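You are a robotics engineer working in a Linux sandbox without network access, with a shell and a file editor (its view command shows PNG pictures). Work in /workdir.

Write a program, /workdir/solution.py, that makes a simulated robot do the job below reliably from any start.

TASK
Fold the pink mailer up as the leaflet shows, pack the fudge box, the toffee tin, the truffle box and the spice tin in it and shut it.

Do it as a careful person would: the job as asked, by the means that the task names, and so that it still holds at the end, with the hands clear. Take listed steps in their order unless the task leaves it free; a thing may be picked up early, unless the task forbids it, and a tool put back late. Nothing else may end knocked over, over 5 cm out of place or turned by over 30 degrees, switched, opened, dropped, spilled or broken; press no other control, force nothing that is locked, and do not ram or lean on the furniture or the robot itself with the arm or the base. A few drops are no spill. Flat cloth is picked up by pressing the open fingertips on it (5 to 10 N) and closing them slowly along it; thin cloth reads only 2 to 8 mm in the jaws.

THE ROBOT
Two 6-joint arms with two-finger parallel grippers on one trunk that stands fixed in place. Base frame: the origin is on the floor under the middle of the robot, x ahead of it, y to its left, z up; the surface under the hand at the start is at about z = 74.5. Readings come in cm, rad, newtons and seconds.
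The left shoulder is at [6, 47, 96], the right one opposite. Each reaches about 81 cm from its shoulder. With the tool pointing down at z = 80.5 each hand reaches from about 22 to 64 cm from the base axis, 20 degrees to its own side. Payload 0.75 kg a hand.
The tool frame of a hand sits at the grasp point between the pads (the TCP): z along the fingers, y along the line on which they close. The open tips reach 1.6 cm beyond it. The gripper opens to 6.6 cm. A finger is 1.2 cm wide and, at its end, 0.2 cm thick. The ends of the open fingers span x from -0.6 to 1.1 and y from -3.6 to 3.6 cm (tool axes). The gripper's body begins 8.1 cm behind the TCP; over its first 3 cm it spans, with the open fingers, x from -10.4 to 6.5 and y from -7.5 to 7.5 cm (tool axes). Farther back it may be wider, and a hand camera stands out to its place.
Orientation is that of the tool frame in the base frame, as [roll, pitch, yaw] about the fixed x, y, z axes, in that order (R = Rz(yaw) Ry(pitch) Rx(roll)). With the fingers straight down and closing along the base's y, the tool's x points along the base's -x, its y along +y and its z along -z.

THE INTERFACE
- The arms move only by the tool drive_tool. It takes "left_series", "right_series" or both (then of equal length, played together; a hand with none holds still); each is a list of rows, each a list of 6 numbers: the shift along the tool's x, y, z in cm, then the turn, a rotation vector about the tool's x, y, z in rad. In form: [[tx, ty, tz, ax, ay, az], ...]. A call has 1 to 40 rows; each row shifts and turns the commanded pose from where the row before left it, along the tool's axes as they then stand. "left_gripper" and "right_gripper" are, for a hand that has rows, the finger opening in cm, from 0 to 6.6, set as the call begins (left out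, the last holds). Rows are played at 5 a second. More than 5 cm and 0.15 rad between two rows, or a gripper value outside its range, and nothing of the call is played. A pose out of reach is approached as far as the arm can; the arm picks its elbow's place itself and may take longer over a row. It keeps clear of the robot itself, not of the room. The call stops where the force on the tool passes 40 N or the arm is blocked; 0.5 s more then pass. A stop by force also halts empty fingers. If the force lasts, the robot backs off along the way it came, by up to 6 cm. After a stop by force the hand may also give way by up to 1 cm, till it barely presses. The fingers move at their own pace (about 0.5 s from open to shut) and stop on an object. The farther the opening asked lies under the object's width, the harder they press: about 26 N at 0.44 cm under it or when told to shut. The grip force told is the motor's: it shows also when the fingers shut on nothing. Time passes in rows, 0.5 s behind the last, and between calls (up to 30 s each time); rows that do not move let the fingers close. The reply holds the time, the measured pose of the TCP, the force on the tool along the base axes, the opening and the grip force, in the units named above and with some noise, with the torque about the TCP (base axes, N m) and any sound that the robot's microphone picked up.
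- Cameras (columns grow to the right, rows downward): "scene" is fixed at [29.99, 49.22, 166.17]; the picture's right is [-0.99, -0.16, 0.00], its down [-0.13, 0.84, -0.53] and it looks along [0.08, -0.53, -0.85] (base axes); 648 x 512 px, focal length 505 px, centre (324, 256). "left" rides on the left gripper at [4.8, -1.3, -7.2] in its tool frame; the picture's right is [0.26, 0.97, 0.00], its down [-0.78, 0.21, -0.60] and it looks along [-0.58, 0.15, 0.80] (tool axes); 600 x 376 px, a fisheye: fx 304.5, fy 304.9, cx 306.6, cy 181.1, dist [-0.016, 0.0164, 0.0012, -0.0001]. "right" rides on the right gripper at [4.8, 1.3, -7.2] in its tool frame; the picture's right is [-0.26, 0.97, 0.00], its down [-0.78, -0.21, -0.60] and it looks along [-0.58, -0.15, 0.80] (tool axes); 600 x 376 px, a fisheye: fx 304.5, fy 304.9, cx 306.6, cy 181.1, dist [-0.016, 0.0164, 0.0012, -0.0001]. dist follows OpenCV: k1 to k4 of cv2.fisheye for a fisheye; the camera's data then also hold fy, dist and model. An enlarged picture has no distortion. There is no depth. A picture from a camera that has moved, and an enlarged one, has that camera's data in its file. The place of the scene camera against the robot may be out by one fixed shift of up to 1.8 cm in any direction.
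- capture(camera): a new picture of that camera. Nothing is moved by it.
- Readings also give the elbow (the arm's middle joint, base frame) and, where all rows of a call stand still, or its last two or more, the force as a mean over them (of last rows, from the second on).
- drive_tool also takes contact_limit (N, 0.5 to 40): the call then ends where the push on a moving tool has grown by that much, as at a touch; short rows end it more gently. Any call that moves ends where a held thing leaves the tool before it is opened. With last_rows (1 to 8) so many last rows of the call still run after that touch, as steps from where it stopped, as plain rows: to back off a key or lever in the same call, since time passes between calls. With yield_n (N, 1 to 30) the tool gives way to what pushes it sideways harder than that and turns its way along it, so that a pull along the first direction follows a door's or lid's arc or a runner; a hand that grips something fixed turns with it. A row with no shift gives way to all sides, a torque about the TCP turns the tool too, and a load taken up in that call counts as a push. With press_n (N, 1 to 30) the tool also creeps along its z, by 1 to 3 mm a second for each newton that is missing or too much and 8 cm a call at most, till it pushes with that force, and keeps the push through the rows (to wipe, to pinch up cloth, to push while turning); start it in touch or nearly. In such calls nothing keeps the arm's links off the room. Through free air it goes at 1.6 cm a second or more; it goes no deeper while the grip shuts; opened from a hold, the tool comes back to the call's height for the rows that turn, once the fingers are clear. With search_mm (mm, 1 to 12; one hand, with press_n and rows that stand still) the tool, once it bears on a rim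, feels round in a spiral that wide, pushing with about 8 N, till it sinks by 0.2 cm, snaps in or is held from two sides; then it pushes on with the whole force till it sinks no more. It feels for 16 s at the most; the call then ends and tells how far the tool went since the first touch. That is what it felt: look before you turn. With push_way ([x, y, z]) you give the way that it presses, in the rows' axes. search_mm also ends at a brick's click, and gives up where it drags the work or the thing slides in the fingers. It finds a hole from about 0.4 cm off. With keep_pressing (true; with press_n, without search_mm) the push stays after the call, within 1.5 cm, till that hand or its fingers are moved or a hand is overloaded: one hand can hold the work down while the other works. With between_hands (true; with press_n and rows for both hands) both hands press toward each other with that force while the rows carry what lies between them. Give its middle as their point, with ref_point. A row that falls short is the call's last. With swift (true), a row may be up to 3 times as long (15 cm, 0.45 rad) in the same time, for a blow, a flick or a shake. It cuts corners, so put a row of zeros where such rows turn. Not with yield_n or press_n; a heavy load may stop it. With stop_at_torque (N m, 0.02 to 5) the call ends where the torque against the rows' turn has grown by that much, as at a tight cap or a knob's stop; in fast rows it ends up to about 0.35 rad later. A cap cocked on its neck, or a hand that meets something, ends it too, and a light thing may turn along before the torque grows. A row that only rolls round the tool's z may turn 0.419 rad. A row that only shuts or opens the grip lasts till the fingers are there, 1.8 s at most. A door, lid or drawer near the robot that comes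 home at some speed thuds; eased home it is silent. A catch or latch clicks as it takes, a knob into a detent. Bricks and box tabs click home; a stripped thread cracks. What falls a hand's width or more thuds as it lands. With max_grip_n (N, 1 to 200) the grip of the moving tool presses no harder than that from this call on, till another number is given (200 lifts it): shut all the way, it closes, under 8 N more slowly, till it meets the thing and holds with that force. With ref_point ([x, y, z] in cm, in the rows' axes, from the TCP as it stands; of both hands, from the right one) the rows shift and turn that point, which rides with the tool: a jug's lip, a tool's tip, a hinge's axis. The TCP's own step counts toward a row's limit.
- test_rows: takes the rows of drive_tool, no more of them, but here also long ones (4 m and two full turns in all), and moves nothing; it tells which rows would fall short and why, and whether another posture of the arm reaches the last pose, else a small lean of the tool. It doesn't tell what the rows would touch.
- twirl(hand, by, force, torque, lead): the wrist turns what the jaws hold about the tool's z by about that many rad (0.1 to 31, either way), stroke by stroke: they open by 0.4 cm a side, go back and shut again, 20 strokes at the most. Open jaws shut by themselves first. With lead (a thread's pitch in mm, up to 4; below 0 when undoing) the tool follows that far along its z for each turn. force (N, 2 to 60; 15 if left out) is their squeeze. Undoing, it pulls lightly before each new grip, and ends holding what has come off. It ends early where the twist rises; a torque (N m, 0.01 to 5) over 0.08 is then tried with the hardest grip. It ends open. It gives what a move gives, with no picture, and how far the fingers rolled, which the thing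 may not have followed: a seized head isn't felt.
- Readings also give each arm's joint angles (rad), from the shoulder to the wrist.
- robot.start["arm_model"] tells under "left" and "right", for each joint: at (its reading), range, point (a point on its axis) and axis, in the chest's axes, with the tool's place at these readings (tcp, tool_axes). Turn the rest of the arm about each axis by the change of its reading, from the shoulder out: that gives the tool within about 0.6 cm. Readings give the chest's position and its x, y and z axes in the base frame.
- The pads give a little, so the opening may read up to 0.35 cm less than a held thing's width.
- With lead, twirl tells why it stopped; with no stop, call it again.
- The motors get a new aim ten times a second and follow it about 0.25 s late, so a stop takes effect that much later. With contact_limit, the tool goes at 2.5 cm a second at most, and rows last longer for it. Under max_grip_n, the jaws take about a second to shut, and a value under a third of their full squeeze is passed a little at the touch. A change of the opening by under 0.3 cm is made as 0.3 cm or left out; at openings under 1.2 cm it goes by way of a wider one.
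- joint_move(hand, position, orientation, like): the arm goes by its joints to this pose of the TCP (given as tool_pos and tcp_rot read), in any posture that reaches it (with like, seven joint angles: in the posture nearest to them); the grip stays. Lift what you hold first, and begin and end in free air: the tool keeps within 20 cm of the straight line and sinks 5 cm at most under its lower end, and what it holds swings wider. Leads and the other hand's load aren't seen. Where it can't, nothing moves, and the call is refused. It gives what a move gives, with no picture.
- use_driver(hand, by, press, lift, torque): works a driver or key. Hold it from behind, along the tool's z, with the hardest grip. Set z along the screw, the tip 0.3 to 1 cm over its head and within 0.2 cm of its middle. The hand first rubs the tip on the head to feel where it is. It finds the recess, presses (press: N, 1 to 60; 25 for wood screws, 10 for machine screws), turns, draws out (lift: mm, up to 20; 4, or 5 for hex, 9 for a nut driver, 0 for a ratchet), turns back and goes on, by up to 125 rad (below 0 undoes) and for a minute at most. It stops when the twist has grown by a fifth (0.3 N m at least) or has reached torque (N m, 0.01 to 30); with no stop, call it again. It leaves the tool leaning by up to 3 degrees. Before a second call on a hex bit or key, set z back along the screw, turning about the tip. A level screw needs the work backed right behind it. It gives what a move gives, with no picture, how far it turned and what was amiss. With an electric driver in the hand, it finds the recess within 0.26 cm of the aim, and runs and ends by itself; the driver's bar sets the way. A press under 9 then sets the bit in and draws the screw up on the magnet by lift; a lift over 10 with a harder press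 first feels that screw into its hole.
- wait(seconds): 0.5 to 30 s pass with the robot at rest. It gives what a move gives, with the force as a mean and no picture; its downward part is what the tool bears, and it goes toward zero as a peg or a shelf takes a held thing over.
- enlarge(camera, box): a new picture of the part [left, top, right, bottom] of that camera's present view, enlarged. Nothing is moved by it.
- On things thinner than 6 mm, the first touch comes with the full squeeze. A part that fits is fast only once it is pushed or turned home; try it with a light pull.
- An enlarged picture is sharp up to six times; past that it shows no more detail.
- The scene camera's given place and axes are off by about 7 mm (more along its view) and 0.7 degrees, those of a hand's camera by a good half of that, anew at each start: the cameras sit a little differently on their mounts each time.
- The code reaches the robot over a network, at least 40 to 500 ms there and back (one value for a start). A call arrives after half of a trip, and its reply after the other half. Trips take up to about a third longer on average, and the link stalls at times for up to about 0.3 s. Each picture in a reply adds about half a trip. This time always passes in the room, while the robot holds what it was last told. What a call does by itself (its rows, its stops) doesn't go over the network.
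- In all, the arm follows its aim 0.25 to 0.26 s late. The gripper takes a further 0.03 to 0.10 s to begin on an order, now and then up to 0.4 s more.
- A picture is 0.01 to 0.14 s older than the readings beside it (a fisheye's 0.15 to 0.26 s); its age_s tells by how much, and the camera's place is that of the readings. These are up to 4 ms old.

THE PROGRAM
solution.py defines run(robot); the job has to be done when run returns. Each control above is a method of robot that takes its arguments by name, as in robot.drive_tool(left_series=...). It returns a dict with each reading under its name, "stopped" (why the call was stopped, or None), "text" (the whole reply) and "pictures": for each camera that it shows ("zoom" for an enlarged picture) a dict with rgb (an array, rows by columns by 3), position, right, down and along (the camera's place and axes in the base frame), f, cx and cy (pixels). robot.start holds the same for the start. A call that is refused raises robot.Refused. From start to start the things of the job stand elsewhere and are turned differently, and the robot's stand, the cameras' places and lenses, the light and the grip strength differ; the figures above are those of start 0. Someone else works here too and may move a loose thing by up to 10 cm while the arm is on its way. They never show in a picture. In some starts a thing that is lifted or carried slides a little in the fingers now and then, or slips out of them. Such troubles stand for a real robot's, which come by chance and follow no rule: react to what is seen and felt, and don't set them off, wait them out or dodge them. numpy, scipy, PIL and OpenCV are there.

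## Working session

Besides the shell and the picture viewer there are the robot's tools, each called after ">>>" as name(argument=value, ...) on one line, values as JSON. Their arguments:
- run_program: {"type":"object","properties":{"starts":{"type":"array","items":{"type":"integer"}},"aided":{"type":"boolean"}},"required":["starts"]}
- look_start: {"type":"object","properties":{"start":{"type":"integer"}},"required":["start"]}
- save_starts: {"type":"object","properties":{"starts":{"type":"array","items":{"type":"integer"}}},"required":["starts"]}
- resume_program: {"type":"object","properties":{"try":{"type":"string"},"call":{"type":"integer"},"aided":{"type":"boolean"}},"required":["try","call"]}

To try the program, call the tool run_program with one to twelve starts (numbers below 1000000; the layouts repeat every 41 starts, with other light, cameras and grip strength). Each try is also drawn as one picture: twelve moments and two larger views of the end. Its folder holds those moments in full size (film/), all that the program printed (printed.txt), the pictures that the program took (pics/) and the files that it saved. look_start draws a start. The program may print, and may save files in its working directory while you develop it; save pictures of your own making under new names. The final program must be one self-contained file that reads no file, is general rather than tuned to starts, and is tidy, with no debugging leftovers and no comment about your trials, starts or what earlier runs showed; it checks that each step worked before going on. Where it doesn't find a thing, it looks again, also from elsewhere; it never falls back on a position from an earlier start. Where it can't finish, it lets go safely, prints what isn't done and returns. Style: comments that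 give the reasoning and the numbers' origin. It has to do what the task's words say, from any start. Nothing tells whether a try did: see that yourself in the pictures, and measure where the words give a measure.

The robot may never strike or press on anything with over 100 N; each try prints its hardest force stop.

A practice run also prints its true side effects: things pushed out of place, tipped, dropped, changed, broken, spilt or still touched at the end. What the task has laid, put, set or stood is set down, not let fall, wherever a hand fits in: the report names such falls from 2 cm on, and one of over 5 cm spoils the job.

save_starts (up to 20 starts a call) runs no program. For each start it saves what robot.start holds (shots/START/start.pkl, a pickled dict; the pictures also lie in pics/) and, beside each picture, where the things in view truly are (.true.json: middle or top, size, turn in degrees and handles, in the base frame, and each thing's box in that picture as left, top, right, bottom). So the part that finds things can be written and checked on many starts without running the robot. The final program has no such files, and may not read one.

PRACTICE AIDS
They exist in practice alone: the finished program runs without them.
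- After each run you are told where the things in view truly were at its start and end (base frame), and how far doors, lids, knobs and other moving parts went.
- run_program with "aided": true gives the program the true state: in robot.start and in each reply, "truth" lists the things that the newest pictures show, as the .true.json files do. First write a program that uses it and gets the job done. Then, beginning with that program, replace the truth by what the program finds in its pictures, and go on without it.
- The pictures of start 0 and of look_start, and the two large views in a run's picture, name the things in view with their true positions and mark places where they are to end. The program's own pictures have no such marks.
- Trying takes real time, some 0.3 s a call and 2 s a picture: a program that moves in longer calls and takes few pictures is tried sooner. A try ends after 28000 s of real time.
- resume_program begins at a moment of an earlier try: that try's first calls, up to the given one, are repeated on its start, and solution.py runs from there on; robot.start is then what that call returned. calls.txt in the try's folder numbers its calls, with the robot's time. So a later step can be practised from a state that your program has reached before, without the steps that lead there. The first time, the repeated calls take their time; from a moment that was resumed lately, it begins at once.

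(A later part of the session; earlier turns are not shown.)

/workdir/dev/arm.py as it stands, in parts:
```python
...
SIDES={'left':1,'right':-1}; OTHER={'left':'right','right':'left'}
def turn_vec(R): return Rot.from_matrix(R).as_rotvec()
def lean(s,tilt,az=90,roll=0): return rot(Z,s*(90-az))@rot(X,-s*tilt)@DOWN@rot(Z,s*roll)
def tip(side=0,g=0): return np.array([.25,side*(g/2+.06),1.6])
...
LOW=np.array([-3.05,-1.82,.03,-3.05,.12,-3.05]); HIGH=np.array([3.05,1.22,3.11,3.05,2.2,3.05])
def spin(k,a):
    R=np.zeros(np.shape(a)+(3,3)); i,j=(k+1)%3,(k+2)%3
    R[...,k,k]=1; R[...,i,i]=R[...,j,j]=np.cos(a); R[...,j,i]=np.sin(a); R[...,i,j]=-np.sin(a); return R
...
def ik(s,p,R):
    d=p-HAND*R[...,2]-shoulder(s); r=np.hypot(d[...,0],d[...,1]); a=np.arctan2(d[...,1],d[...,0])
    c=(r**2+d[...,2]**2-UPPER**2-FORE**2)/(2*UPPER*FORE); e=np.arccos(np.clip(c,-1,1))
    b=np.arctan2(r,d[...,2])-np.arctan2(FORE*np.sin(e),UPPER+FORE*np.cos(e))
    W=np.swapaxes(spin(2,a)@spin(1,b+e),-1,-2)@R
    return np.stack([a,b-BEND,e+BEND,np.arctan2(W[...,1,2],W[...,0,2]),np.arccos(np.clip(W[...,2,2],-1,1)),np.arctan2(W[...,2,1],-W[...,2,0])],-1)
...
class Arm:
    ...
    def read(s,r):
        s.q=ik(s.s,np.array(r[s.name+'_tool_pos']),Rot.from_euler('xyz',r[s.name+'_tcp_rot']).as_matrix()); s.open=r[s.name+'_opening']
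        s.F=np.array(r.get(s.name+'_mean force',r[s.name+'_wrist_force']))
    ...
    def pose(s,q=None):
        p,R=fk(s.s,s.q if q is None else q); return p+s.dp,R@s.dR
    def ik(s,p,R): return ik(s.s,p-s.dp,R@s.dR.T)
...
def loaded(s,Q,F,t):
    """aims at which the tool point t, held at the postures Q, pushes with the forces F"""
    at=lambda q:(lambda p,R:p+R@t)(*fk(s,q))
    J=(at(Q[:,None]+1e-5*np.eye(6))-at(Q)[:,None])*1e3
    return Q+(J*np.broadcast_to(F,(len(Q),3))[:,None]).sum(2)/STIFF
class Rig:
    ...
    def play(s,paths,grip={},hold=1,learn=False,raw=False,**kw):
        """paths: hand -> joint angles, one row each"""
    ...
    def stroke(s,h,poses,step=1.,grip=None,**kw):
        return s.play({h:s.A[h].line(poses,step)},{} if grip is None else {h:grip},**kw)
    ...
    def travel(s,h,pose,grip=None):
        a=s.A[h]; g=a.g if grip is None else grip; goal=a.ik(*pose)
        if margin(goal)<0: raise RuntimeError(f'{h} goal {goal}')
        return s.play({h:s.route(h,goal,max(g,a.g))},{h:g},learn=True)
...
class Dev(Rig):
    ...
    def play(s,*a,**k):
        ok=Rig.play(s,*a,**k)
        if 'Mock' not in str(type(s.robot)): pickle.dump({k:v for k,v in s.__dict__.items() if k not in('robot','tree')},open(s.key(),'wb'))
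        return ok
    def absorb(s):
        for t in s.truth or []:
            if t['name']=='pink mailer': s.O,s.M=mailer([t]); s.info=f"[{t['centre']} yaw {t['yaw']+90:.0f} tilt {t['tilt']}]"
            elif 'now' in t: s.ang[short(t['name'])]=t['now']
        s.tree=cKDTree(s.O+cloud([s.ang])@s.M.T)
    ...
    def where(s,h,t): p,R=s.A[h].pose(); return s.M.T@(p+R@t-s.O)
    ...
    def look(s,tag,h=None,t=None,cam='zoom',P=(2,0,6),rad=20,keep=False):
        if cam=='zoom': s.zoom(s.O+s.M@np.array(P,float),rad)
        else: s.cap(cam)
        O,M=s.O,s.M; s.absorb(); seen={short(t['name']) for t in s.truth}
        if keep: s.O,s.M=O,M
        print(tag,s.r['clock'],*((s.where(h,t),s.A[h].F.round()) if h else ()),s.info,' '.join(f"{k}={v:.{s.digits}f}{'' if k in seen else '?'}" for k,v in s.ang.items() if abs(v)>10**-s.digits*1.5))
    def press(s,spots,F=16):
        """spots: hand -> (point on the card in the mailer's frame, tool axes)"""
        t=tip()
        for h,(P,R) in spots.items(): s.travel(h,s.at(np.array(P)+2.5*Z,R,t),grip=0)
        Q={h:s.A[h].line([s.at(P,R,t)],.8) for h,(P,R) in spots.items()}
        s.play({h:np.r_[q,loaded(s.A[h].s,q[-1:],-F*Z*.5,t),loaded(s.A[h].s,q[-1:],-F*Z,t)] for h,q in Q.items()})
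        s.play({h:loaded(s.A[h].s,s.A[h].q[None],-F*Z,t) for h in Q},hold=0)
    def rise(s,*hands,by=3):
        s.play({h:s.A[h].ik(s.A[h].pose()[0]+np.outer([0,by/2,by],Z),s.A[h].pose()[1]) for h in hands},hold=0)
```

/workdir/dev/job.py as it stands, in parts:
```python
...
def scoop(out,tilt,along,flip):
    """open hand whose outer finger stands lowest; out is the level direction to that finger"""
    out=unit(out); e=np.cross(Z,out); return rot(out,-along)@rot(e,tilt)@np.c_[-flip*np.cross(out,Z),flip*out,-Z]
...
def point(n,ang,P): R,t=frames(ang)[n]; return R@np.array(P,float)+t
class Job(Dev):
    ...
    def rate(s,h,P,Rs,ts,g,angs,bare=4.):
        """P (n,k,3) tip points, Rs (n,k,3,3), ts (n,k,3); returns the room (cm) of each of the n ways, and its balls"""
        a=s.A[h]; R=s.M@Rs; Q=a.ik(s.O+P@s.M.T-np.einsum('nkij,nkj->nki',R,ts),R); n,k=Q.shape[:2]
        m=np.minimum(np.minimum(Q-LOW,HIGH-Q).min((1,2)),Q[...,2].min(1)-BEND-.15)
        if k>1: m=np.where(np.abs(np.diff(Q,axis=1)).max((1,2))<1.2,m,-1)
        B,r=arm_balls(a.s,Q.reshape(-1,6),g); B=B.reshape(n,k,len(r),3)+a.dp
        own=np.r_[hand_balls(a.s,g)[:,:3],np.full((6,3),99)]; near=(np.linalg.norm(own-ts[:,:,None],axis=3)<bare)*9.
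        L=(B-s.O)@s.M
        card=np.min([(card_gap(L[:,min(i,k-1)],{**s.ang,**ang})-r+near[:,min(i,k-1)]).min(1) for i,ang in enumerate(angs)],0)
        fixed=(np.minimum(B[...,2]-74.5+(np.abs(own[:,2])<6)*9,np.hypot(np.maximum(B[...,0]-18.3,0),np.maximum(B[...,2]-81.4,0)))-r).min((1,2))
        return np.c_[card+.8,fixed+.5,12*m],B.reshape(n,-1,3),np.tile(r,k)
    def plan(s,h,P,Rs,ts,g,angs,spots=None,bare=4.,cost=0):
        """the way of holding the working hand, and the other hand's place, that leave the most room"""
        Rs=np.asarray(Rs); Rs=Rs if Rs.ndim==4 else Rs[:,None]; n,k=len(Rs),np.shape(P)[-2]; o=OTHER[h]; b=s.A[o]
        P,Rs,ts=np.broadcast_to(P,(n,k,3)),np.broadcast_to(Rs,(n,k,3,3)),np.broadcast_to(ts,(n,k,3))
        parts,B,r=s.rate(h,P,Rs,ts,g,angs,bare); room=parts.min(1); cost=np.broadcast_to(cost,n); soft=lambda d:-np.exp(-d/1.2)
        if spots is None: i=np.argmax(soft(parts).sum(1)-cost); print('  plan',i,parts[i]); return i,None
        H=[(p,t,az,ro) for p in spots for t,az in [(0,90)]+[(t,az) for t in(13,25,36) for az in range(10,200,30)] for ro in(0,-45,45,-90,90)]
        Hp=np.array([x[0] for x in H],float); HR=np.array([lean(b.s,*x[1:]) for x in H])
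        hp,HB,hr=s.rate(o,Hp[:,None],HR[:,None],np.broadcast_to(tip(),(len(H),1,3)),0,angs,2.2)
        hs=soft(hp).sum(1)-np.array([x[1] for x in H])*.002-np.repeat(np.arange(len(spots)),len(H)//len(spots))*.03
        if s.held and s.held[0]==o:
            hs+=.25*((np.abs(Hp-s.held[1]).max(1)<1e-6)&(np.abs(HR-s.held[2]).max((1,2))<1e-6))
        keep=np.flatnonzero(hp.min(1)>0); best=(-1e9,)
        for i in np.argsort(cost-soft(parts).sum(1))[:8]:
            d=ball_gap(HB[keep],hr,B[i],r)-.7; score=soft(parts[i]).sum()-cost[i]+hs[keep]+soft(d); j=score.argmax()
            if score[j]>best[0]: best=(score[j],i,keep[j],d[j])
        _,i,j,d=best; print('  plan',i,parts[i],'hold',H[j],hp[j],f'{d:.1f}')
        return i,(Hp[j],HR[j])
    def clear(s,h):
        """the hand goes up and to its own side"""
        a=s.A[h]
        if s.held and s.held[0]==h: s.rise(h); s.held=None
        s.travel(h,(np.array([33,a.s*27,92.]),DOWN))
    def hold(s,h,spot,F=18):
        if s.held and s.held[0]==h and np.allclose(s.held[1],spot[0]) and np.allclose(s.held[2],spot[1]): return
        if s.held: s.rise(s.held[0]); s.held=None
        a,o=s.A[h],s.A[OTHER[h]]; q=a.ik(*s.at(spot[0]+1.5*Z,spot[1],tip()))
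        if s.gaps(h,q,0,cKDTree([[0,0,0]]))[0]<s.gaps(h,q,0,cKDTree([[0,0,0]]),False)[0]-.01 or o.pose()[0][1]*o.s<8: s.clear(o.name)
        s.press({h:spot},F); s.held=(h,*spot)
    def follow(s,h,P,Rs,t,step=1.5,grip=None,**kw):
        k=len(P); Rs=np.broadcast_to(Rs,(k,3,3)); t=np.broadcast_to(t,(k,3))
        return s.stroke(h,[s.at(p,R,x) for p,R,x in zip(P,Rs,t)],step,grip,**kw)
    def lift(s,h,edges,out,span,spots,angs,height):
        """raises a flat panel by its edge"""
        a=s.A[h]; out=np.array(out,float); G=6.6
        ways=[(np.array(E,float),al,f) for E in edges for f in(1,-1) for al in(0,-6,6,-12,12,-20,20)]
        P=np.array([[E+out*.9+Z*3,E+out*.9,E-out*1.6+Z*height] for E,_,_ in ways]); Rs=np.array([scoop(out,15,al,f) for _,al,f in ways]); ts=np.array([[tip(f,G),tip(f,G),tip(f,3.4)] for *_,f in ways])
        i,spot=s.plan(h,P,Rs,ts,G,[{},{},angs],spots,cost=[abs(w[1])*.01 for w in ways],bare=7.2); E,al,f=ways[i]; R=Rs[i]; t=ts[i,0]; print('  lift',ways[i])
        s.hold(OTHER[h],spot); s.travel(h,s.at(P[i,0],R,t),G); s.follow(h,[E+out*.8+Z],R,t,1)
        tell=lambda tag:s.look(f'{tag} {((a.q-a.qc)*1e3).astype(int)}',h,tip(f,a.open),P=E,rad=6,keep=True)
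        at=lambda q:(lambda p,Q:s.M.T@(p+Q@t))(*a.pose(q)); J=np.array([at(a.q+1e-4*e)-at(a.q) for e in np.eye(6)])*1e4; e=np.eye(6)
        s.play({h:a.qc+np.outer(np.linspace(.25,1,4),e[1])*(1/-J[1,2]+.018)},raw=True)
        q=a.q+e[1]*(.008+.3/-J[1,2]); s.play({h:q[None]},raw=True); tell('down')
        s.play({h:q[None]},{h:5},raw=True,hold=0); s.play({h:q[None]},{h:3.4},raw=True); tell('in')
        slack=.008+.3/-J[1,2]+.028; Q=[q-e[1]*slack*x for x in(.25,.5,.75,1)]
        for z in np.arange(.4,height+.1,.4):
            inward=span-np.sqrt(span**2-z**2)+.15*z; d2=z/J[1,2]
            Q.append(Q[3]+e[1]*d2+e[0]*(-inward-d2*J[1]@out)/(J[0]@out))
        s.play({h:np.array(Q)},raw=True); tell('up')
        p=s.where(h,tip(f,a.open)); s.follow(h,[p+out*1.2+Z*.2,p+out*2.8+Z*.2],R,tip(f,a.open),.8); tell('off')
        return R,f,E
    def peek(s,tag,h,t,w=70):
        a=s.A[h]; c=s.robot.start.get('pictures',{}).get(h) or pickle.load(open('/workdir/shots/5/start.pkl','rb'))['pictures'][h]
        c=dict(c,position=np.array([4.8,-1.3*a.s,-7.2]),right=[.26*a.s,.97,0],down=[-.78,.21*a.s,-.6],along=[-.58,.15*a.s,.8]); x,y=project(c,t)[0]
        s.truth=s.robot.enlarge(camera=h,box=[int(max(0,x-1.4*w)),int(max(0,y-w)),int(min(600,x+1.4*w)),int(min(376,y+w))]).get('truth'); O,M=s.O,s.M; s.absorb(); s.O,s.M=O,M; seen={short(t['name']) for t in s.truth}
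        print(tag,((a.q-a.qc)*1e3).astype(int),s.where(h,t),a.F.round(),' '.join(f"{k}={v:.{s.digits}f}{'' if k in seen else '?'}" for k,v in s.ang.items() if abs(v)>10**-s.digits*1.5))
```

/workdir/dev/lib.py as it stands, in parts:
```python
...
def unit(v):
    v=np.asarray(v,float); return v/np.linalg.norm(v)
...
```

>>> resume_program(try="034_start5", call=10, aided=true)

```text
start 5: the program ran to its end; ended at 173 s after 162 calls; force stops 0; side effects: gift lid is still touched; picture: runs/038_start5/film.png
truly, at the start (base frame, cm): pink mailer middle [33.4, -2.4, 74.6], turned -93.0 degrees; fudge box middle [41.5, 40.4, 76.3], turned 143.0 degrees; pink mailer inside top [33.8, -2.4, 74.8], turned -93.0 degrees; toffee tin middle [35.6, 33.6, 76.3], turned 132.0 degrees; truffle box middle [34.4, -45.9, 76.3], turned 6.0 degrees; spice tin middle [34.0, -36.9, 76.3], turned -5.0 degrees; pink mailer left outer wall middle [34.2, 9.8, 74.6], turned to -0.0 degrees (shut 90.0, open 0.0); pink mailer left wall top middle [34.4, 13.1, 74.6], turned to 0.0 degrees (shut 90.0, open 0.0); pink mailer left inner wall middle [34.6, 16.2, 74.6], turned to 0.0 degrees (shut 90.0, open 0.0); pink mailer left front ear middle [25.7, 9.6, 74.6], turned to -0.0 degrees (shut 90.0, open 0.0); pink mailer left back ear middle [42.5, 8.6, 74.6], turned to 0.0 degrees (shut 90.0, open 0.0); pink mailer right inner wall middle [32.3, -21.0, 74.6], turned to 0.0 degrees (shut 90.0, open 0.0); pink mailer right wall top middle [32.5, -17.8, 74.6], turned to 0.0 degrees (shut 90.0, open 0.0); pink mailer front wall middle [24.9, -1.9, 74.6], turned to 0.0 degrees (shut 90.0, open 0.0); pink mailer back wall middle [42.0, -2.9, 74.6], turned to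 -0.0 degrees (shut 90.0, open 0.0); pink mailer right outer wall middle [32.7, -14.6, 74.6], turned to -0.0 degrees (shut 90.0, open 0.0)
truly, at the end (base frame, cm): pink mailer middle [34.9, -1.1, 74.7], turned -102.0 degrees; fudge box middle [41.5, 40.4, 76.3], turned 143.0 degrees; pink mailer inside top [35.3, -1.2, 74.8], turned -102.0 degrees; toffee tin middle [35.6, 33.6, 76.3], turned 132.0 degrees; truffle box middle [34.4, -45.9, 76.3], turned 6.0 degrees; spice tin middle [34.0, -36.9, 76.3], turned -5.0 degrees; pink mailer right lid wing middle [49.4, -14.8, 74.7], turned to 0.2 degrees (shut 90.0, open 0.0); pink mailer left lid wing middle [53.8, 5.4, 74.7], turned to 0.1 degrees (shut 90.0, open 0.0); pink mailer lid middle [51.5, -4.7, 74.6], turned to 0.0 degrees (shut 90.0, open 0.0); pink mailer right back ear middle [40.7, -14.1, 74.7], turned to 0.1 degrees (shut 90.0, open 0.0); pink mailer tuck flap middle [59.3, -6.4, 74.7], turned to 0.1 degrees (shut 90.0, open 0.0); pink mailer back wall middle [43.3, -2.9, 74.6], turned to -0.0 degrees (shut 90.0, open 0.0); pink mailer left back ear middle [45.6, 8.3, 74.7], turned to 0.0 degrees (shut 90.0, open 0.0); pink mailer right outer wall middle [32.4, -13.1, 74.7], turned to 0.0 degrees (shut 90.0, open 0.0); pink mailer left outer wall middle [37.5, 10.8, 74.7], turned to 0.0 degrees (shut 90.0, open 0.0); pink mailer right wall top middle [31.7, -16.3, 74.7], turned to -0.0 degrees (shut 90.0, open 0.0)
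truly, parts that move: pink mailer left outer wall turns from 90 (shut) to 0 (open) degrees: -0 at the start, -0 to -0 on the way, 0 at the end; pink mailer left wall top turns from 90 (shut) to 0 (open) degrees: 0 at the start, 0 to 0 on the way, -0 at the end; pink mailer left inner wall turns from 90 (shut) to 0 (open) degrees: 0 at the start, 0 to 0 on the way, 0 at the end; pink mailer left front ear turns from 90 (shut) to 0 (open) degrees: -0 at the start, -0 to -0 on the way, -0 at the end; pink mailer left back ear turns from 90 (shut) to 0 (open) degrees: 0 at the start, 0 to 0 on the way, 0 at the end; pink mailer right inner wall turns from 90 (shut) to 0 (open) degrees: 0 at the start, 0 to 0 on the way, 0 at the end; pink mailer right wall top turns from 90 (shut) to 0 (open) degrees: 0 at the start, 0 to 0 on the way, -0 at the end; pink mailer front wall turns from 90 (shut) to 0 (open) degrees: 0 at the start, 0 to 0 on the way, 0 at the end
15 12 12 -1 0 3.6 | [17.62 14.1  -0.07] [13.53 -0.11] 11  (-0.02 1.2 13) (0.16 3.8 13) (0.30 5.1 15) (0.73 10.7 16)
15 12 12 1 0 3.6 | [17.7  13.98 -0.05] [13.42 -0.09] 12  (-0.04 0.3 13) (0.12 1.8 15) (0.26 3.4 15) (0.51 6.6 16)
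15 12 -12 1 0 3.6 | [17.85 14.15 -0.03] [13.41  0.01] 11  (0.30 -0.0 -1) (0.60 0.0 -1) (1.03 0.0 0) (1.53 0.0 0)
15 12 0 1 0 3.6 | [17.57 13.93 -0.03] [13.39 -0.02] 14  (0.07 1.4 15) (0.89 1.0 2) (1.29 1.0 2) (1.31 1.0 -0)
15 22 15 1 0 3.6 | [17.61 14.11  0.02] [13.57 -0.02] 12  (-0.03 1.2 13) (0.07 2.1 15) (0.34 5.5 15) (0.62 8.9 16)
15 22 30 1 0 3.6 | [17.89 13.75  0.26] [12.59  0.36] 2  (0.23 0.0 -0) (0.53 0.0 -1) (1.14 0.0 -1) (1.26 0.0 -0)
8 12 12 1 0 3.6 | [17.78 14.01  0.  ] [13.44 -0.03] 11  (0.03 0.8 13) (0.10 1.9 14) (0.20 2.9 15) (0.47 6.2 15)
24 12 12 1 0 3.6 | [17.56 14.04 -0.07] [13.45 -0.07] 12  (0.06 1.3 14) (0.20 3.0 14) (0.50 6.8 15) (1.66 0.0 6)
15 12 12 1 0 4.4 | [17.69 13.83 -0.03] [13.63 -0.03] 11  (0.04 0.8 12) (0.00 0.6 13) (0.26 3.8 15) (0.44 5.9 15)
15 12 12 1 0.012 3.6 | [17.66 13.95 -0.06] [13.57 -0.06] 15  (0.01 0.6 25) (0.18 2.6 26) (0.23 3.6 28) (0.67 8.8 29)
```

```bash
cd /workdir
python3 - <<'E'
import re
s=open('dev/job.py').read()
a=s.index("        ways=[(np.array(E,float),al,f)"); b=s.index("    def peek")
s=s[:a]+'''        ways=[(np.array(E,float),al,f) for E in edges for f in(1,-1) for al in(-10,10,-16,16,-22,22)]
        Rs=np.array([rot(Z,12*np.sign(al))@scoop(out,13,al,f) for _,al,f in ways])
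        corner=lambda i,g:tip(ways[i][2],g)-.5*np.sign(Rs[i][2,0])*X
        P=np.array([[E+out*.9+Z*3,E+out*.9,E-out*1.6+Z*height] for E,_,_ in ways]); ts=np.array([[corner(i,g) for g in(G,G,3.6)] for i in range(len(ways))])
        i,spot=s.plan(h,P,Rs,ts,G,[{},{},angs],spots,cost=[abs(w[1])*.01 for w in ways],bare=7.2); E,al,f=ways[i]; R=Rs[i]; t=ts[i,0]; print('  lift',ways[i])
        s.hold(OTHER[h],spot); s.travel(h,s.at(P[i,0],R,t),G); s.follow(h,[E+out*.8+Z],R,t,1)
        tell=lambda tag:s.peek(tag,h,corner(i,a.open))
        at=lambda q:(lambda p,Q:s.M.T@(p+Q@t))(*a.pose(q)); J=np.array([at(a.q+1e-4*e)-at(a.q) for e in np.eye(6)])*1e4; e=np.eye(6)
        s.play({h:a.qc+np.outer(np.linspace(.25,1,4),e[1])*(1/-J[1,2]+.018)},raw=True)
        q=a.q+e[1]*.018; s.play({h:q[None]},{h:5},raw=True,hold=0); s.play({h:q[None]},{h:3.6},raw=True); tell('in')
        Q=[q-e[1]*.046*x for x in(.25,.5,.75,1)]
        for z in np.r_[.25,.5,np.arange(.8,height+.1,.4)]:
            inward=span-np.sqrt(span**2-z**2)+.3*min(z,1.5); d2=z/J[1,2]
            Q.append(Q[3]+e[1]*d2+e[0]*(-inward-d2*J[1]@out)/(J[0]@out))
        s.play({h:np.array(Q)},raw=True); tell('up')
        t=corner(i,a.open); p=s.where(h,t); s.follow(h,[p+out*1.2+Z*.2,p+out*2.8+Z*.2],R,t,.8); tell('off')
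        return R,f,E
'''+s[b:]
s=s.replace("return np.c_[card+.8,fixed+.5,12*m]","return np.c_[card+.8,fixed-.3,12*m]")
s+='''    def open_lid(b,h):
        a=b.A[h]; s=a.s; n='LR'[s<0]+'WG'
        b.lift(h,[(17.6,13.05*s,0)],(0,s,0),4.9,[(17.6,-s*v,.3) for v in(0,3,6)]+[(14,-3*s,.3)],{n:40},3.2)
        t=tip(s,6.6); B=(0,10,25,45,65,85,102)
        P=[(17.8,15.5*s,3),(17.8,15*s,.7),(17.8,10.6*s,.45)]+[point('LID',{'BW':x,'LID':min(x,12)},(17.8,9.6*s,.6)) for x in B[1:]]
        angs=[{},{},{n:45}]+[{'BW':x,'LID':min(x,12),n:50} for x in B[1:]]
        Rs=np.array([[rot(Y,-min(k*x,top))@lean(s,min(45+x,tl),90,0) for x in(0,0)+B] for k in(.7,.85,1) for top in(55,65,80) for tl in(45,55,62)])
        i,spot=b.plan(h,np.array(P),Rs,t,6.6,angs,[(-3.5,-6.5*s,.3),(0,-3*s,.3),(3,-6.5*s,.3)],bare=6)
        b.hold(OTHER[h],spot); b.travel(h,b.at(P[0],Rs[i,0],t),6.6)
        for j in range(1,len(P)):
            b.follow(h,P[j:j+1],Rs[i,j],t,1.5)
            if j>1: b.look(j,h,t,P=(10,4,4),rad=9,keep=True)
        p=b.where(h,t); b.follow(h,[p+[3,3*s,0],p+[3,10*s,0]],Rs[i,-1],t,2); b.look('off',P=(10,0,4),rad=9)
'''
open('dev/job.py','w').write(s)
E
cat > solution.py <<'E'
import sys; sys.path.insert(0,'/workdir/dev')
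from job import *
def run(robot):
    b=Job(robot); b.open_lid('left')
E
tools/py tools/dry.py 5 | grep -E 'plan|lift|dry|Err'
```

```text
  plan 7 [3.85 6.07 3.33] hold ((17.6, -6, 0.3), 13, 70, -90) [2.43 6.71 3.71] 6.8
  lift (array([17.6 , 13.05,  0.  ]), 10, -1)
  plan 5 [3.92 3.68 2.99] hold ((-3.5, -6.5, 0.3), 13, 10, -45) [1.15 2.19 4.27] 9.2
dry ok 60.2
```

>>> run_program(starts=[5], aided=true)

```text
start 5: the program ran to its end; ended at 63 s after 36 calls; force stops 0; side effects: gift is still touched; picture: runs/039_start5/film.png
truly, at the start (base frame, cm): pink mailer middle [33.4, -2.4, 74.6], turned -93.0 degrees; fudge box middle [41.5, 40.4, 76.3], turned 143.0 degrees; pink mailer inside top [33.8, -2.4, 74.8], turned -93.0 degrees; toffee tin middle [35.6, 33.6, 76.3], turned 132.0 degrees; truffle box middle [34.4, -45.9, 76.3], turned 6.0 degrees; spice tin middle [34.0, -36.9, 76.3], turned -5.0 degrees; pink mailer left outer wall middle [34.2, 9.8, 74.6], turned to -0.0 degrees (shut 90.0, open 0.0); pink mailer left wall top middle [34.4, 13.1, 74.6], turned to 0.0 degrees (shut 90.0, open 0.0); pink mailer left inner wall middle [34.6, 16.2, 74.6], turned to 0.0 degrees (shut 90.0, open 0.0); pink mailer left front ear middle [25.7, 9.6, 74.6], turned to -0.0 degrees (shut 90.0, open 0.0); pink mailer left back ear middle [42.5, 8.6, 74.6], turned to 0.0 degrees (shut 90.0, open 0.0); pink mailer right inner wall middle [32.3, -21.0, 74.6], turned to 0.0 degrees (shut 90.0, open 0.0); pink mailer right wall top middle [32.5, -17.8, 74.6], turned to 0.0 degrees (shut 90.0, open 0.0); pink mailer front wall middle [24.9, -1.9, 74.6], turned to 0.0 degrees (shut 90.0, open 0.0); pink mailer back wall middle [42.0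, -2.9, 74.6], turned to -0.0 degrees (shut 90.0, open 0.0); pink mailer right outer wall middle [32.7, -14.6, 74.6], turned to -0.0 degrees (shut 90.0, open 0.0)
truly, at the end (base frame, cm): pink mailer middle [33.0, -2.6, 74.6], turned -94.0 degrees; fudge box middle [41.5, 40.4, 76.3], turned 143.0 degrees; pink mailer inside top [33.4, -2.6, 74.8], turned -94.0 degrees; toffee tin middle [35.6, 33.6, 76.3], turned 132.0 degrees; truffle box middle [34.4, -45.9, 76.3], turned 6.0 degrees; spice tin middle [34.0, -36.9, 76.3], turned -5.0 degrees; pink mailer right front ear middle [23.8, -13.4, 74.8], turned to 1.3 degrees (shut 90.0, open 0.0); pink mailer right outer wall middle [32.2, -14.8, 74.7], turned to 0.5 degrees (shut 90.0, open 0.0); pink mailer front wall middle [24.5, -2.0, 74.7], turned to 1.1 degrees (shut 90.0, open 0.0); pink mailer right wall top middle [31.9, -18.0, 74.7], turned to -0.0 degrees (shut 90.0, open 0.0); pink mailer right inner wall middle [31.7, -21.2, 74.7], turned to -0.0 degrees (shut 90.0, open 0.0); pink mailer left inner wall middle [34.3, 16.0, 74.7], turned to -0.0 degrees (shut 90.0, open 0.0); pink mailer right back ear middle [40.6, -14.6, 74.8], turned to 1.3 degrees (shut 90.0, open 0.0); pink mailer left wall top middle [34.1, 12.9, 74.7], turned to -0.1 degrees (shut 90.0, open 0.0); pink mailer back wall middle [41.5, -3.2, 74.7], turned to 0.9 degrees (shut 90.0, open 0.0); pink mailer left outer wall middle [33.8, 9.6, 74.7], turned to 0.1 degrees (shut 90.0, open 0.0)
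truly, parts that move: pink mailer left outer wall turns from 90 (shut) to 0 (open) degrees: -0 at the start, -0 to 0.1 on the way, 0.1 at the end; pink mailer left wall top turns from 90 (shut) to 0 (open) degrees: 0 at the start, -0.1 to 0 on the way, -0.1 at the end; pink mailer left inner wall turns from 90 (shut) to 0 (open) degrees: 0 at the start, 0 to 0 on the way, -0 at the end; pink mailer left front ear turns from 90 (shut) to 0 (open) degrees: -0 at the start, -0 to -0 on the way, -0 at the end; pink mailer left back ear turns from 90 (shut) to 0 (open) degrees: 0 at the start, -0.1 to 0 on the way, -0.1 at the end; pink mailer right inner wall turns from 90 (shut) to 0 (open) degrees: 0 at the start, 0 to 0 on the way, -0 at the end; pink mailer right wall top turns from 90 (shut) to 0 (open) degrees: 0 at the start, 0 to 0 on the way, -0 at the end; pink mailer front wall turns from 90 (shut) to 0 (open) degrees: 0 at the start, 0 to 1.1 on the way, 1.1 at the end
  plan 7 [3.85 6.07 3.33] hold ((17.6, -6, 0.3), 13, 70, -90) [2.43 6.71 3.71] 6.8
  lift (array([17.6 , 13.05,  0.  ]), 10, -1)
in [  9 -11  -2   2   6   0] [17.7  13.04 -0.16] [-9. 12.  8.] 
up [ 1 37 -3  0  3  0] [17.58 10.87  3.01] [ 11. -11.  -6.] LWG=8
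off [ -2  35 -10  -2   1   0] [17.56 13.57  2.85] [ 17. -15.  -6.] LWG=8
  plan 5 [3.92 3.68 2.99] hold ((-3.5, -6.5, 0.3), 13, 10, -45) [1.15 2.19 4.27] 9.2
2 48.2 [17.83 10.86  0.45] [-16.  11.   5.] [[33.5, -2.7, 74.7] yaw -7 tilt 0] LWG=12
3 50.0 [17.19 10.    3.05] [ 16.  -9. -10.] [[33.6, -2.8, 74.7] yaw -7 tilt 0] BW=6 LID=3 LWG=25
4 51.8 [15.72  9.97  6.23] [ 15.  -6. -10.] [[33.3, -2.6, 74.9] yaw -5 tilt 2] BW=12 LID=7 LWG=37
5 53.8 [12.73  9.73  9.7 ] [12. -5. -8.] [[33.0, -2.5, 74.6] yaw -4 tilt 0] LID=7? LWG=24
6 55.8 [ 8.82  9.53 11.85] [11. -7. -7.] [[33.0, -2.6, 74.6] yaw -4 tilt 0] LID=7? LWG=24?
7 57.8 [ 4.67  9.62 12.43] [ 8. -7. -8.] [[33.0, -2.6, 74.6] yaw -4 tilt 0] LID=7? LWG=24?
8 59.6 [ 1.25  9.52 11.61] [ 3. -4.  5.] [[33.0, -2.6, 74.6] yaw -4 tilt 0] LID=7? LWG=24?
off 62.2 [[33.0, -2.6, 74.6] yaw -4 tilt 0] LID=7? LWG=24?
```

```bash
cd /workdir; python3 - <<'E'
s=open('dev/job.py').read()
s=s.replace("Q=[q-e[1]*.046*x for x in(.25,.5,.75,1)]","Q=[q-e[1]*.046*x for x in(.5,1)]").replace("Q.append(Q[3]+","Q.append(Q[1]+")
s=s.replace("for z in np.r_[.25,.5,np.arange(.8,height+.1,.4)]:","for z in np.linspace(.5,height,5):").replace("+.3*min(z,1.5)","+.3*min(z,2.2)")
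s=s.replace("len(H)//len(spots))*.03","len(H)//len(spots))*.06")
a=s.index("    def open_lid")
s=s[:a]+'''    def raise_lid(b,h):
        a=b.A[h]; s=a.s; n='LR'[s<0]+'WG'; g=2.4
        b.lift(h,[(17.6,13.05*s,0)],(0,s,0),4.9,[(17.6,-s*v,.3) for v in(-3,0,3,6)]+[(14,-3*s,.3)],{n:40},3.2)
        B=(15,30,45,60); W=lambda x:point(n,{'BW':x,n:45},(18,10.3*s,.15))
        P=np.array([(18,15.5*s,3),(18,14.6*s,.4),(18,11.6*s,.35),W(0)]+[W(x) for x in B]); t=np.array([tip(s,g)]*3+[tip()]*5)
        angs=[{},{},{n:20},{n:45}]+[{'BW':x,n:45} for x in B]
        Rs=np.array([[rot(Y,-x)@lean(s,45,90,0)@rot(Y,y) for x in(0,0,0,0)+B] for y in(0,-10,10)])
        i,spot=b.plan(h,P,Rs,t,g,angs,[(3,-3*s,.3),(0,-3*s,.3),(3,-6.5*s,.3),(-3.5,-6.5*s,.3)],bare=6,cost=[0,.2,.2]); R=Rs[i]
        b.hold(OTHER[h],spot); b.travel(h,b.at(P[0],R[0],t[0]),g)
        b.follow(h,P[1:4],R[1:4],t[1:4],.8); b.peek('under',h,tip())
        b.play({h:a.qd[None]},{h:0}); b.peek(f'pinch {a.open}',h,tip())
        b.follow(h,P[4:],R[4:],t[4:],1.5); b.peek('up',h,tip())
        b.follow(h,P[[6,5]],R[[6,5]],t[4],1.5); b.play({h:a.qd[None]},{h:4}); p,Q=a.pose(); b.stroke(h,[(p-6*Q[:,2],Q)],2); b.look('off',P=(12,0,4),rad=9)
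    def sweep_lid(b,h):
        a=b.A[h]; s=a.s; t=tip(); bw,lid=b.ang['BW'],b.ang['LID']
        L=lambda x,l,u,w,v=5.5:point('LID',{'BW':x,'LID':l},(u,v*s,w))
        K=[(x,max(lid,15)) for x in(40,55,70,85,100)]
        P=np.array([L(bw,lid,21,-3.3,16),L(bw,lid,21,-3.3,6)]+[L(*k,21,-.5) for k in K]); angs=[{},{}]+[{'BW':x,'LID':l} for x,l in K]
        Rs=np.array([[lean(s,t0,az,0)]*2+[lean(s,62,az,0)]*5 for t0 in(45,55,62) for az in(80,90,100)])
        i,spot=b.plan(h,P,Rs,t,0,angs,[b.held[1]],bare=9); R=Rs[i]; print(P[:2])
        b.hold(OTHER[h],spot); b.travel(h,b.at(P[0],R[0],t),0); b.follow(h,P[1:2],R[1],t,2); b.look('under',h,t,P=(12,0,4),rad=9)
        b.follow(h,P[2:],R[2:],t,2.5); b.look('up',h,t,P=(6,0,4),rad=6)
        b.follow(h,[L(70,15,21,-.5),L(40,9,21,-3),L(40,9,21,-3,17)],R[-1],t,2.5); b.look('off',P=(6,0,4),rad=6)
'''
open('dev/job.py','w').write(s)
E
cat > solution.py <<'E'
import sys; sys.path.insert(0,'/workdir/dev')
from job import *
def run(robot):
    b=Job(robot); b.raise_lid('left')
    if 'Mock' in str(type(robot)): b.truth=None; b.ang['BW']=22
    b.sweep_lid('left')
E
tools/py tools/dry.py 5 | grep -E 'plan|lift|dry|Err|^ ?\['
```

```text
  plan 7 [3.85 6.07 3.33] hold ((17.6, -6, 0.3), 13, 70, -90) [2.43 6.71 3.71] 6.8
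  lift (array([17.6 , 13.05,  0.  ]), 10, -1)
  plan 0 [4.51 2.1  1.83] hold ((3, -3, 0.3), 13, 10, 90) [2.5  6.72 5.81] 6.9
  plan 0 [1.96 3.56 2.17] hold (array([ 3. , -3. ,  0.3]), 25, 10, -90) [0.07 1.38 6.24] 4.5
[[21.17 16.    2.7 ]
 [21.17  6.    2.7 ]]
dry ok 71.2
```

```bash
cd /workdir; python3 - <<'E'
s=open('dev/job.py').read()
s=s.replace("spots=None,bare=4.,cost=0):","spots=None,bare=4.,cost=0,also=[]):").replace("0,angs,2.2)","0,list(angs)+also,2.2)")
s=s.replace("[(3,-3*s,.3),(0,-3*s,.3),(3,-6.5*s,.3),(-3.5,-6.5*s,.3)],bare=6,cost=[0,.2,.2])","spots,bare=6,cost=[0,.2,.2],also=[{'BW':100,'LID':15}])")
s=s.replace("g=2.4\n","g=2.4; spots=[(0,-3*s,.3),(0,-7*s,.3),(3,-12*s,.3),(2,-17.5*s,.3)]\n").replace("angs,[b.held[1]],bare=9)","angs,[b.held[1],(0,-7*s,.3),(3,-12*s,.3),(2,-17.5*s,.3)],bare=9)")
open('dev/job.py','w').write(s)
E
tools/py tools/dry.py 5 | grep -E 'plan|lift|dry|Err'
```

```text
  plan 7 [3.85 6.07 3.33] hold ((17.6, -6, 0.3), 13, 70, -90) [2.43 6.71 3.71] 6.8
  lift (array([17.6 , 13.05,  0.  ]), 10, -1)
  plan 0 [4.51 2.1  1.83] hold ((2, -17.5, 0.3), 13, 100, 45) [2.42 6.6  5.19] 18.4
  plan 0 [1.96 3.56 2.17] hold (array([  2. , -17.5,   0.3]), 25, 130, -90) [2.13 5.36 7.84] 20.5
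dry ok 70.0
```

>>> run_program(starts=[5], aided=true)

```text
start 5: the program ran to its end; ended at 75 s after 39 calls; force stops 0; side effects: gift right inner is still touched; picture: runs/040_start5/film.png
truly, at the start (base frame, cm): pink mailer middle [33.4, -2.4, 74.6], turned -93.0 degrees; fudge box middle [41.5, 40.4, 76.3], turned 143.0 degrees; pink mailer inside top [33.8, -2.4, 74.8], turned -93.0 degrees; toffee tin middle [35.6, 33.6, 76.3], turned 132.0 degrees; truffle box middle [34.4, -45.9, 76.3], turned 6.0 degrees; spice tin middle [34.0, -36.9, 76.3], turned -5.0 degrees; pink mailer left outer wall middle [34.2, 9.8, 74.6], turned to -0.0 degrees (shut 90.0, open 0.0); pink mailer left wall top middle [34.4, 13.1, 74.6], turned to 0.0 degrees (shut 90.0, open 0.0); pink mailer left inner wall middle [34.6, 16.2, 74.6], turned to 0.0 degrees (shut 90.0, open 0.0); pink mailer left front ear middle [25.7, 9.6, 74.6], turned to -0.0 degrees (shut 90.0, open 0.0); pink mailer left back ear middle [42.5, 8.6, 74.6], turned to 0.0 degrees (shut 90.0, open 0.0); pink mailer right inner wall middle [32.3, -21.0, 74.6], turned to 0.0 degrees (shut 90.0, open 0.0); pink mailer right wall top middle [32.5, -17.8, 74.6], turned to 0.0 degrees (shut 90.0, open 0.0); pink mailer front wall middle [24.9, -1.9, 74.6], turned to 0.0 degrees (shut 90.0, open 0.0); pink mailer back wall middle [42.0, -2.9, 74.6], turned to -0.0 degrees (shut 90.0, open 0.0); pink mailer right outer wall middle [32.7, -14.6, 74.6], turned to -0.0 degrees (shut 90.0, open 0.0)
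truly, at the end (base frame, cm): pink mailer middle [32.8, -2.5, 74.7], turned -94.0 degrees; fudge box middle [41.5, 40.4, 76.3], turned 143.0 degrees; pink mailer inside top [33.2, -2.5, 74.8], turned -94.0 degrees; toffee tin middle [35.6, 33.6, 76.3], turned 132.0 degrees; truffle box middle [34.4, -45.9, 76.3], turned 6.0 degrees; spice tin middle [34.0, -36.9, 76.3], turned -5.0 degrees; pink mailer right inner wall middle [31.5, -21.1, 74.6], turned to 0.2 degrees (shut 90.0, open 0.0); pink mailer right wall top middle [31.7, -17.9, 74.6], turned to -0.2 degrees (shut 90.0, open 0.0); pink mailer right outer wall middle [31.9, -14.7, 74.7], turned to 0.0 degrees (shut 90.0, open 0.0); pink mailer right back ear middle [40.4, -14.5, 74.8], turned to 1.4 degrees (shut 90.0, open 0.0); pink mailer left lid wing middle [50.2, 6.6, 76.6], turned to 19.5 degrees (shut 90.0, open 0.0); pink mailer right front ear middle [23.6, -13.4, 74.7], turned to 1.3 degrees (shut 90.0, open 0.0); pink mailer left back ear middle [41.9, 8.4, 74.7], turned to -0.0 degrees (shut 90.0, open 0.0); pink mailer right lid wing middle [48.9, -13.9, 75.9], turned to 0.1 degrees (shut 90.0, open 0.0); pink mailer back wall middle [41.3, -3.1, 74.7], turned to 1.2 degrees (shut 90.0, open 0.0); pink mailer lid middle [49.6, -3.6, 75.9], turned to 10.3 degrees (shut 90.0, open 0.0)
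truly, parts that move: pink mailer left outer wall turns from 90 (shut) to 0 (open) degrees: -0 at the start, -0 to -0 on the way, -0 at the end; pink mailer left wall top turns from 90 (shut) to 0 (open) degrees: 0 at the start, 0 to 0.1 on the way, 0.1 at the end; pink mailer left inner wall turns from 90 (shut) to 0 (open) degrees: 0 at the start, 0 to 0.1 on the way, 0.1 at the end; pink mailer left front ear turns from 90 (shut) to 0 (open) degrees: -0 at the start, -0 to -0 on the way, -0 at the end; pink mailer left back ear turns from 90 (shut) to 0 (open) degrees: 0 at the start, 0 to 0.1 on the way, -0 at the end; pink mailer right inner wall turns from 90 (shut) to 0 (open) degrees: 0 at the start, 0 to 3.1 on the way, 0.2 at the end; pink mailer right wall top turns from 90 (shut) to 0 (open) degrees: 0 at the start, -0.2 to 3.2 on the way, -0.2 at the end; pink mailer front wall turns from 90 (shut) to 0 (open) degrees: 0 at the start, 0 to 0 on the way, 0 at the end
  plan 7 [3.85 6.07 3.33] hold ((17.6, -6, 0.3), 13, 70, -90) [2.43 6.71 3.71] 6.8
  lift (array([17.6 , 13.05,  0.  ]), 10, -1)
in [  8 -10  -5   2   9   0] [17.68 13.07 -0.16] [-6.  9.  8.] 
up [17 35 -6  6 14  2] [18.   11.71  3.16] [ 6.  1. -4.] LWG=43
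off [ -3  35 -11  -3   6  -1] [17.88 14.41  3.02] [ 18. -14.  -4.] LWG=18
  plan 0 [4.51 2.1  1.83] hold ((2, -17.5, 0.3), 13, 100, 45) [2.42 6.6  5.19] 18.4
under [ 3 -6 -1 -2 11  0] [17.95  9.75  1.55] [-14.   8.   5.] LWG=20
pinch 0.29 [  1  -6  -7 -17  10  -3] [18.07  9.38  1.91] [-11.   7.   8.] LWG=38
up [  5  17  -8  -4  -7 -27] [10.71  9.75 12.2 ] [10. -9. -8.] BW=16 LID=30 LWG=35 ROW=5 RWT=3 RIW=3 RFE=3
off 53.4 [[32.8, -2.4, 74.7] yaw -4 tilt 0] BW=16? LID=30? LWG=20
  plan 1 [2.51 7.18 2.22] hold (array([  2. , -17.5,   0.3]), 25, 130, -90) [2.13 5.36 7.96] 20.5
[[20.3  16.    6.32]
 [20.3   6.    6.32]]
under 66.4 [20.09  5.98  6.14] [-17.  11.   4.] [[32.8, -2.4, 74.7] yaw -4 tilt 0] LID=10 LWG=20
up 70.1 [-0.87  5.58 13.7 ] [ 9. -7. -6.] [[32.8, -2.5, 74.7] yaw -4 tilt 0] LID=10? LWG=20?
off 74.3 [[32.8, -2.5, 74.7] yaw -4 tilt 0] LID=10 LWG=20
```

```bash
cd /workdir; python3 - <<'E'
s=open('dev/job.py').read()
s=s.replace("spots=[(0,-3*s,.3),(0,-7*s,.3),(3,-12*s,.3),(2,-17.5*s,.3)]\n","spots=[(0,-3*s,.3),(3,-3*s,.3),(3,-7*s,.3),(-3.5,-7*s,.3)]\n").replace(",also=[{'BW':100,'LID':15}])",")")
s=s.replace("for t in(13,25,36)","for t in(13,25,33,40)")
a=s.index("    def sweep_lid")
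s=s[:a]+'''    def sweep_lid(b,h):
        a=b.A[h]; s=a.s; t=tip(s,6.6); lid=b.ang['LID']; B=(8,20,35,55,75,90,103)
        L=lambda x,l,w,v=6.2:point('LID',{'BW':x,'LID':l},(22.5,v*s,w))
        P=np.array([(23,11*s,3.5),(23,10*s,.45),(22.7,6.6*s,.45)]+[L(x,lid+min(x,9),-1.1) for x in B]); angs=[{}]*3+[{'BW':x,'LID':lid+min(x,14)} for x in B]
        Rs=np.array([[rot(Z,s*y)@rot(Y,-min(k*x+lid*(x>0),top))@lean(s,min(45+x,62),90,0) for x in(0,0,0)+B] for y in(0,10,20) for k,top in((.6,58),(.5,45))])
        i,spot=b.plan(h,P,Rs,t,6.6,angs,[b.held[1],(-3.5,-7*s,.3),(3,-12*s,.3),(2,-17.5*s,.3)],bare=7,cost=np.arange(6)*.05); R=Rs[i]
        b.hold(OTHER[h],spot); b.travel(h,b.at(P[0],R[0],t),6.6); b.follow(h,P[1:3],R[1],t,.9); b.look('under',h,t,P=(14,0,2),rad=6)
        b.follow(h,P[3:],R[3:],t,2.5); b.look('up',h,t,P=(6,0,4),rad=6)
        b.follow(h,[L(75,lid,-1.5),L(45,lid,-3),L(45,lid,-3,18)],R[[-3,-4,-4]],t,2.5); b.look('off',P=(7,0,3),rad=4)
    def settle(b,goal):
        if b.held: b.rise(b.held[0]); b.held=None
        for h in SIDES: b.clear(h)
        spots={h:(np.array([1,17.5*s,.3]),b.M.T@DOWN) for h,s in SIDES.items()}; b.press(spots,10); t=tip(); Q={}
        w=turn_vec(b.M.T)[2]; d=goal-b.O; k=int(max(np.linalg.norm(d)/.8,abs(w)/.04))+2
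        for h,a in b.A.items():
            p,R=a.pose(); Q[h]=np.array([loaded(a.s,a.ik(b.O+f*d+spin(2,f*w)@(p-b.O),spin(2,f*w)@R)[None],-10*Z+3*unit(d),t)[0] for f in np.linspace(0,1,k)])
        b.play(Q); b.rise(*SIDES); b.look('settled',P=(7,0,3),rad=6)
    def front_wall(b,h):
        a=b.A[h]; s=a.s
        R,f,E=b.lift(h,[(-11.48,v*s,0) for v in(2.6,5)],(-1,0,0),5.83,[(u,-v*s,.3) for u,v in((1,0),(3,0),(1,3),(1,6))],{'FW':40},3.6)
        b.lifted=R,f,E
'''
open('dev/job.py','w').write(s)
E
cat > solution.py <<'E'
import sys; sys.path.insert(0,'/workdir/dev')
from job import *
def run(robot):
    b=Job(robot); dry='Mock' in str(type(robot)); b.ang.update(BW=1,LID=10); b.truth=None; b.absorb()
    b.sweep_lid('left')
    if dry: b.ang.update(BW=43,LID=10); b.absorb=lambda:None
    b.settle(np.array([36,-1.,74.5]))
    if dry: b.O=np.array([36,-1.,74.5]); b.M=np.eye(3)
    b.front_wall('left')
E
grep -n '53\.' runs/040_start5/calls.txt; tools/py tools/dry.py t53.2 | grep -E 'plan|lift|dry|Err'
```

```text
27:27 53.4 s drive_tool
28:28 53.6 s enlargeTraceback (most recent call last):
  File "/workdir/tools/dry.py", line 28, in <module>
    import os; os.chdir('/tmp'); m=Mock(sys.argv[1]); runpy.run_path('/workdir/solution.py')['run'](m); print('dry ok',m.r['clock'])
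                                   ~~~~^^^^^^^^^^^^^
  File "/workdir/tools/dry.py", line 8, in __init__
    import os; d=pickle.load(open(max(glob.glob(f'/workdir/dev/states/{k[1:]}_*'),key=os.path.getmtime),'rb')); s.start={**d['r'],'truth':d['truth'],'pictures':{}}
                                  ~~~^^^^^^^^^^^^^^^^^^^^^^^^^^^^^^^^^^^^^^^^^^^^^^^^^^^^^^^^^^^^^^^^^^
ValueError: max() iterable argument is empty
```

```bash
cd /workdir; tools/py tools/dry.py t53.4 | grep -E 'plan|lift|dry|Err'
```

```text
  plan 1 [0.6  3.68 1.13] hold (array([  2. , -17.5,   0.3]), 13, 70, -90) [1.16 6.71 3.35] 19.6
  plan 18 [3.91 0.46 4.78] hold ((1, 0, 0.3), 25, 100, -90) [2.13 5.36 5.11] 4.2
  lift (array([-11.48,   5.  ,   0.  ]), -10, -1)
dry ok 117.0
```

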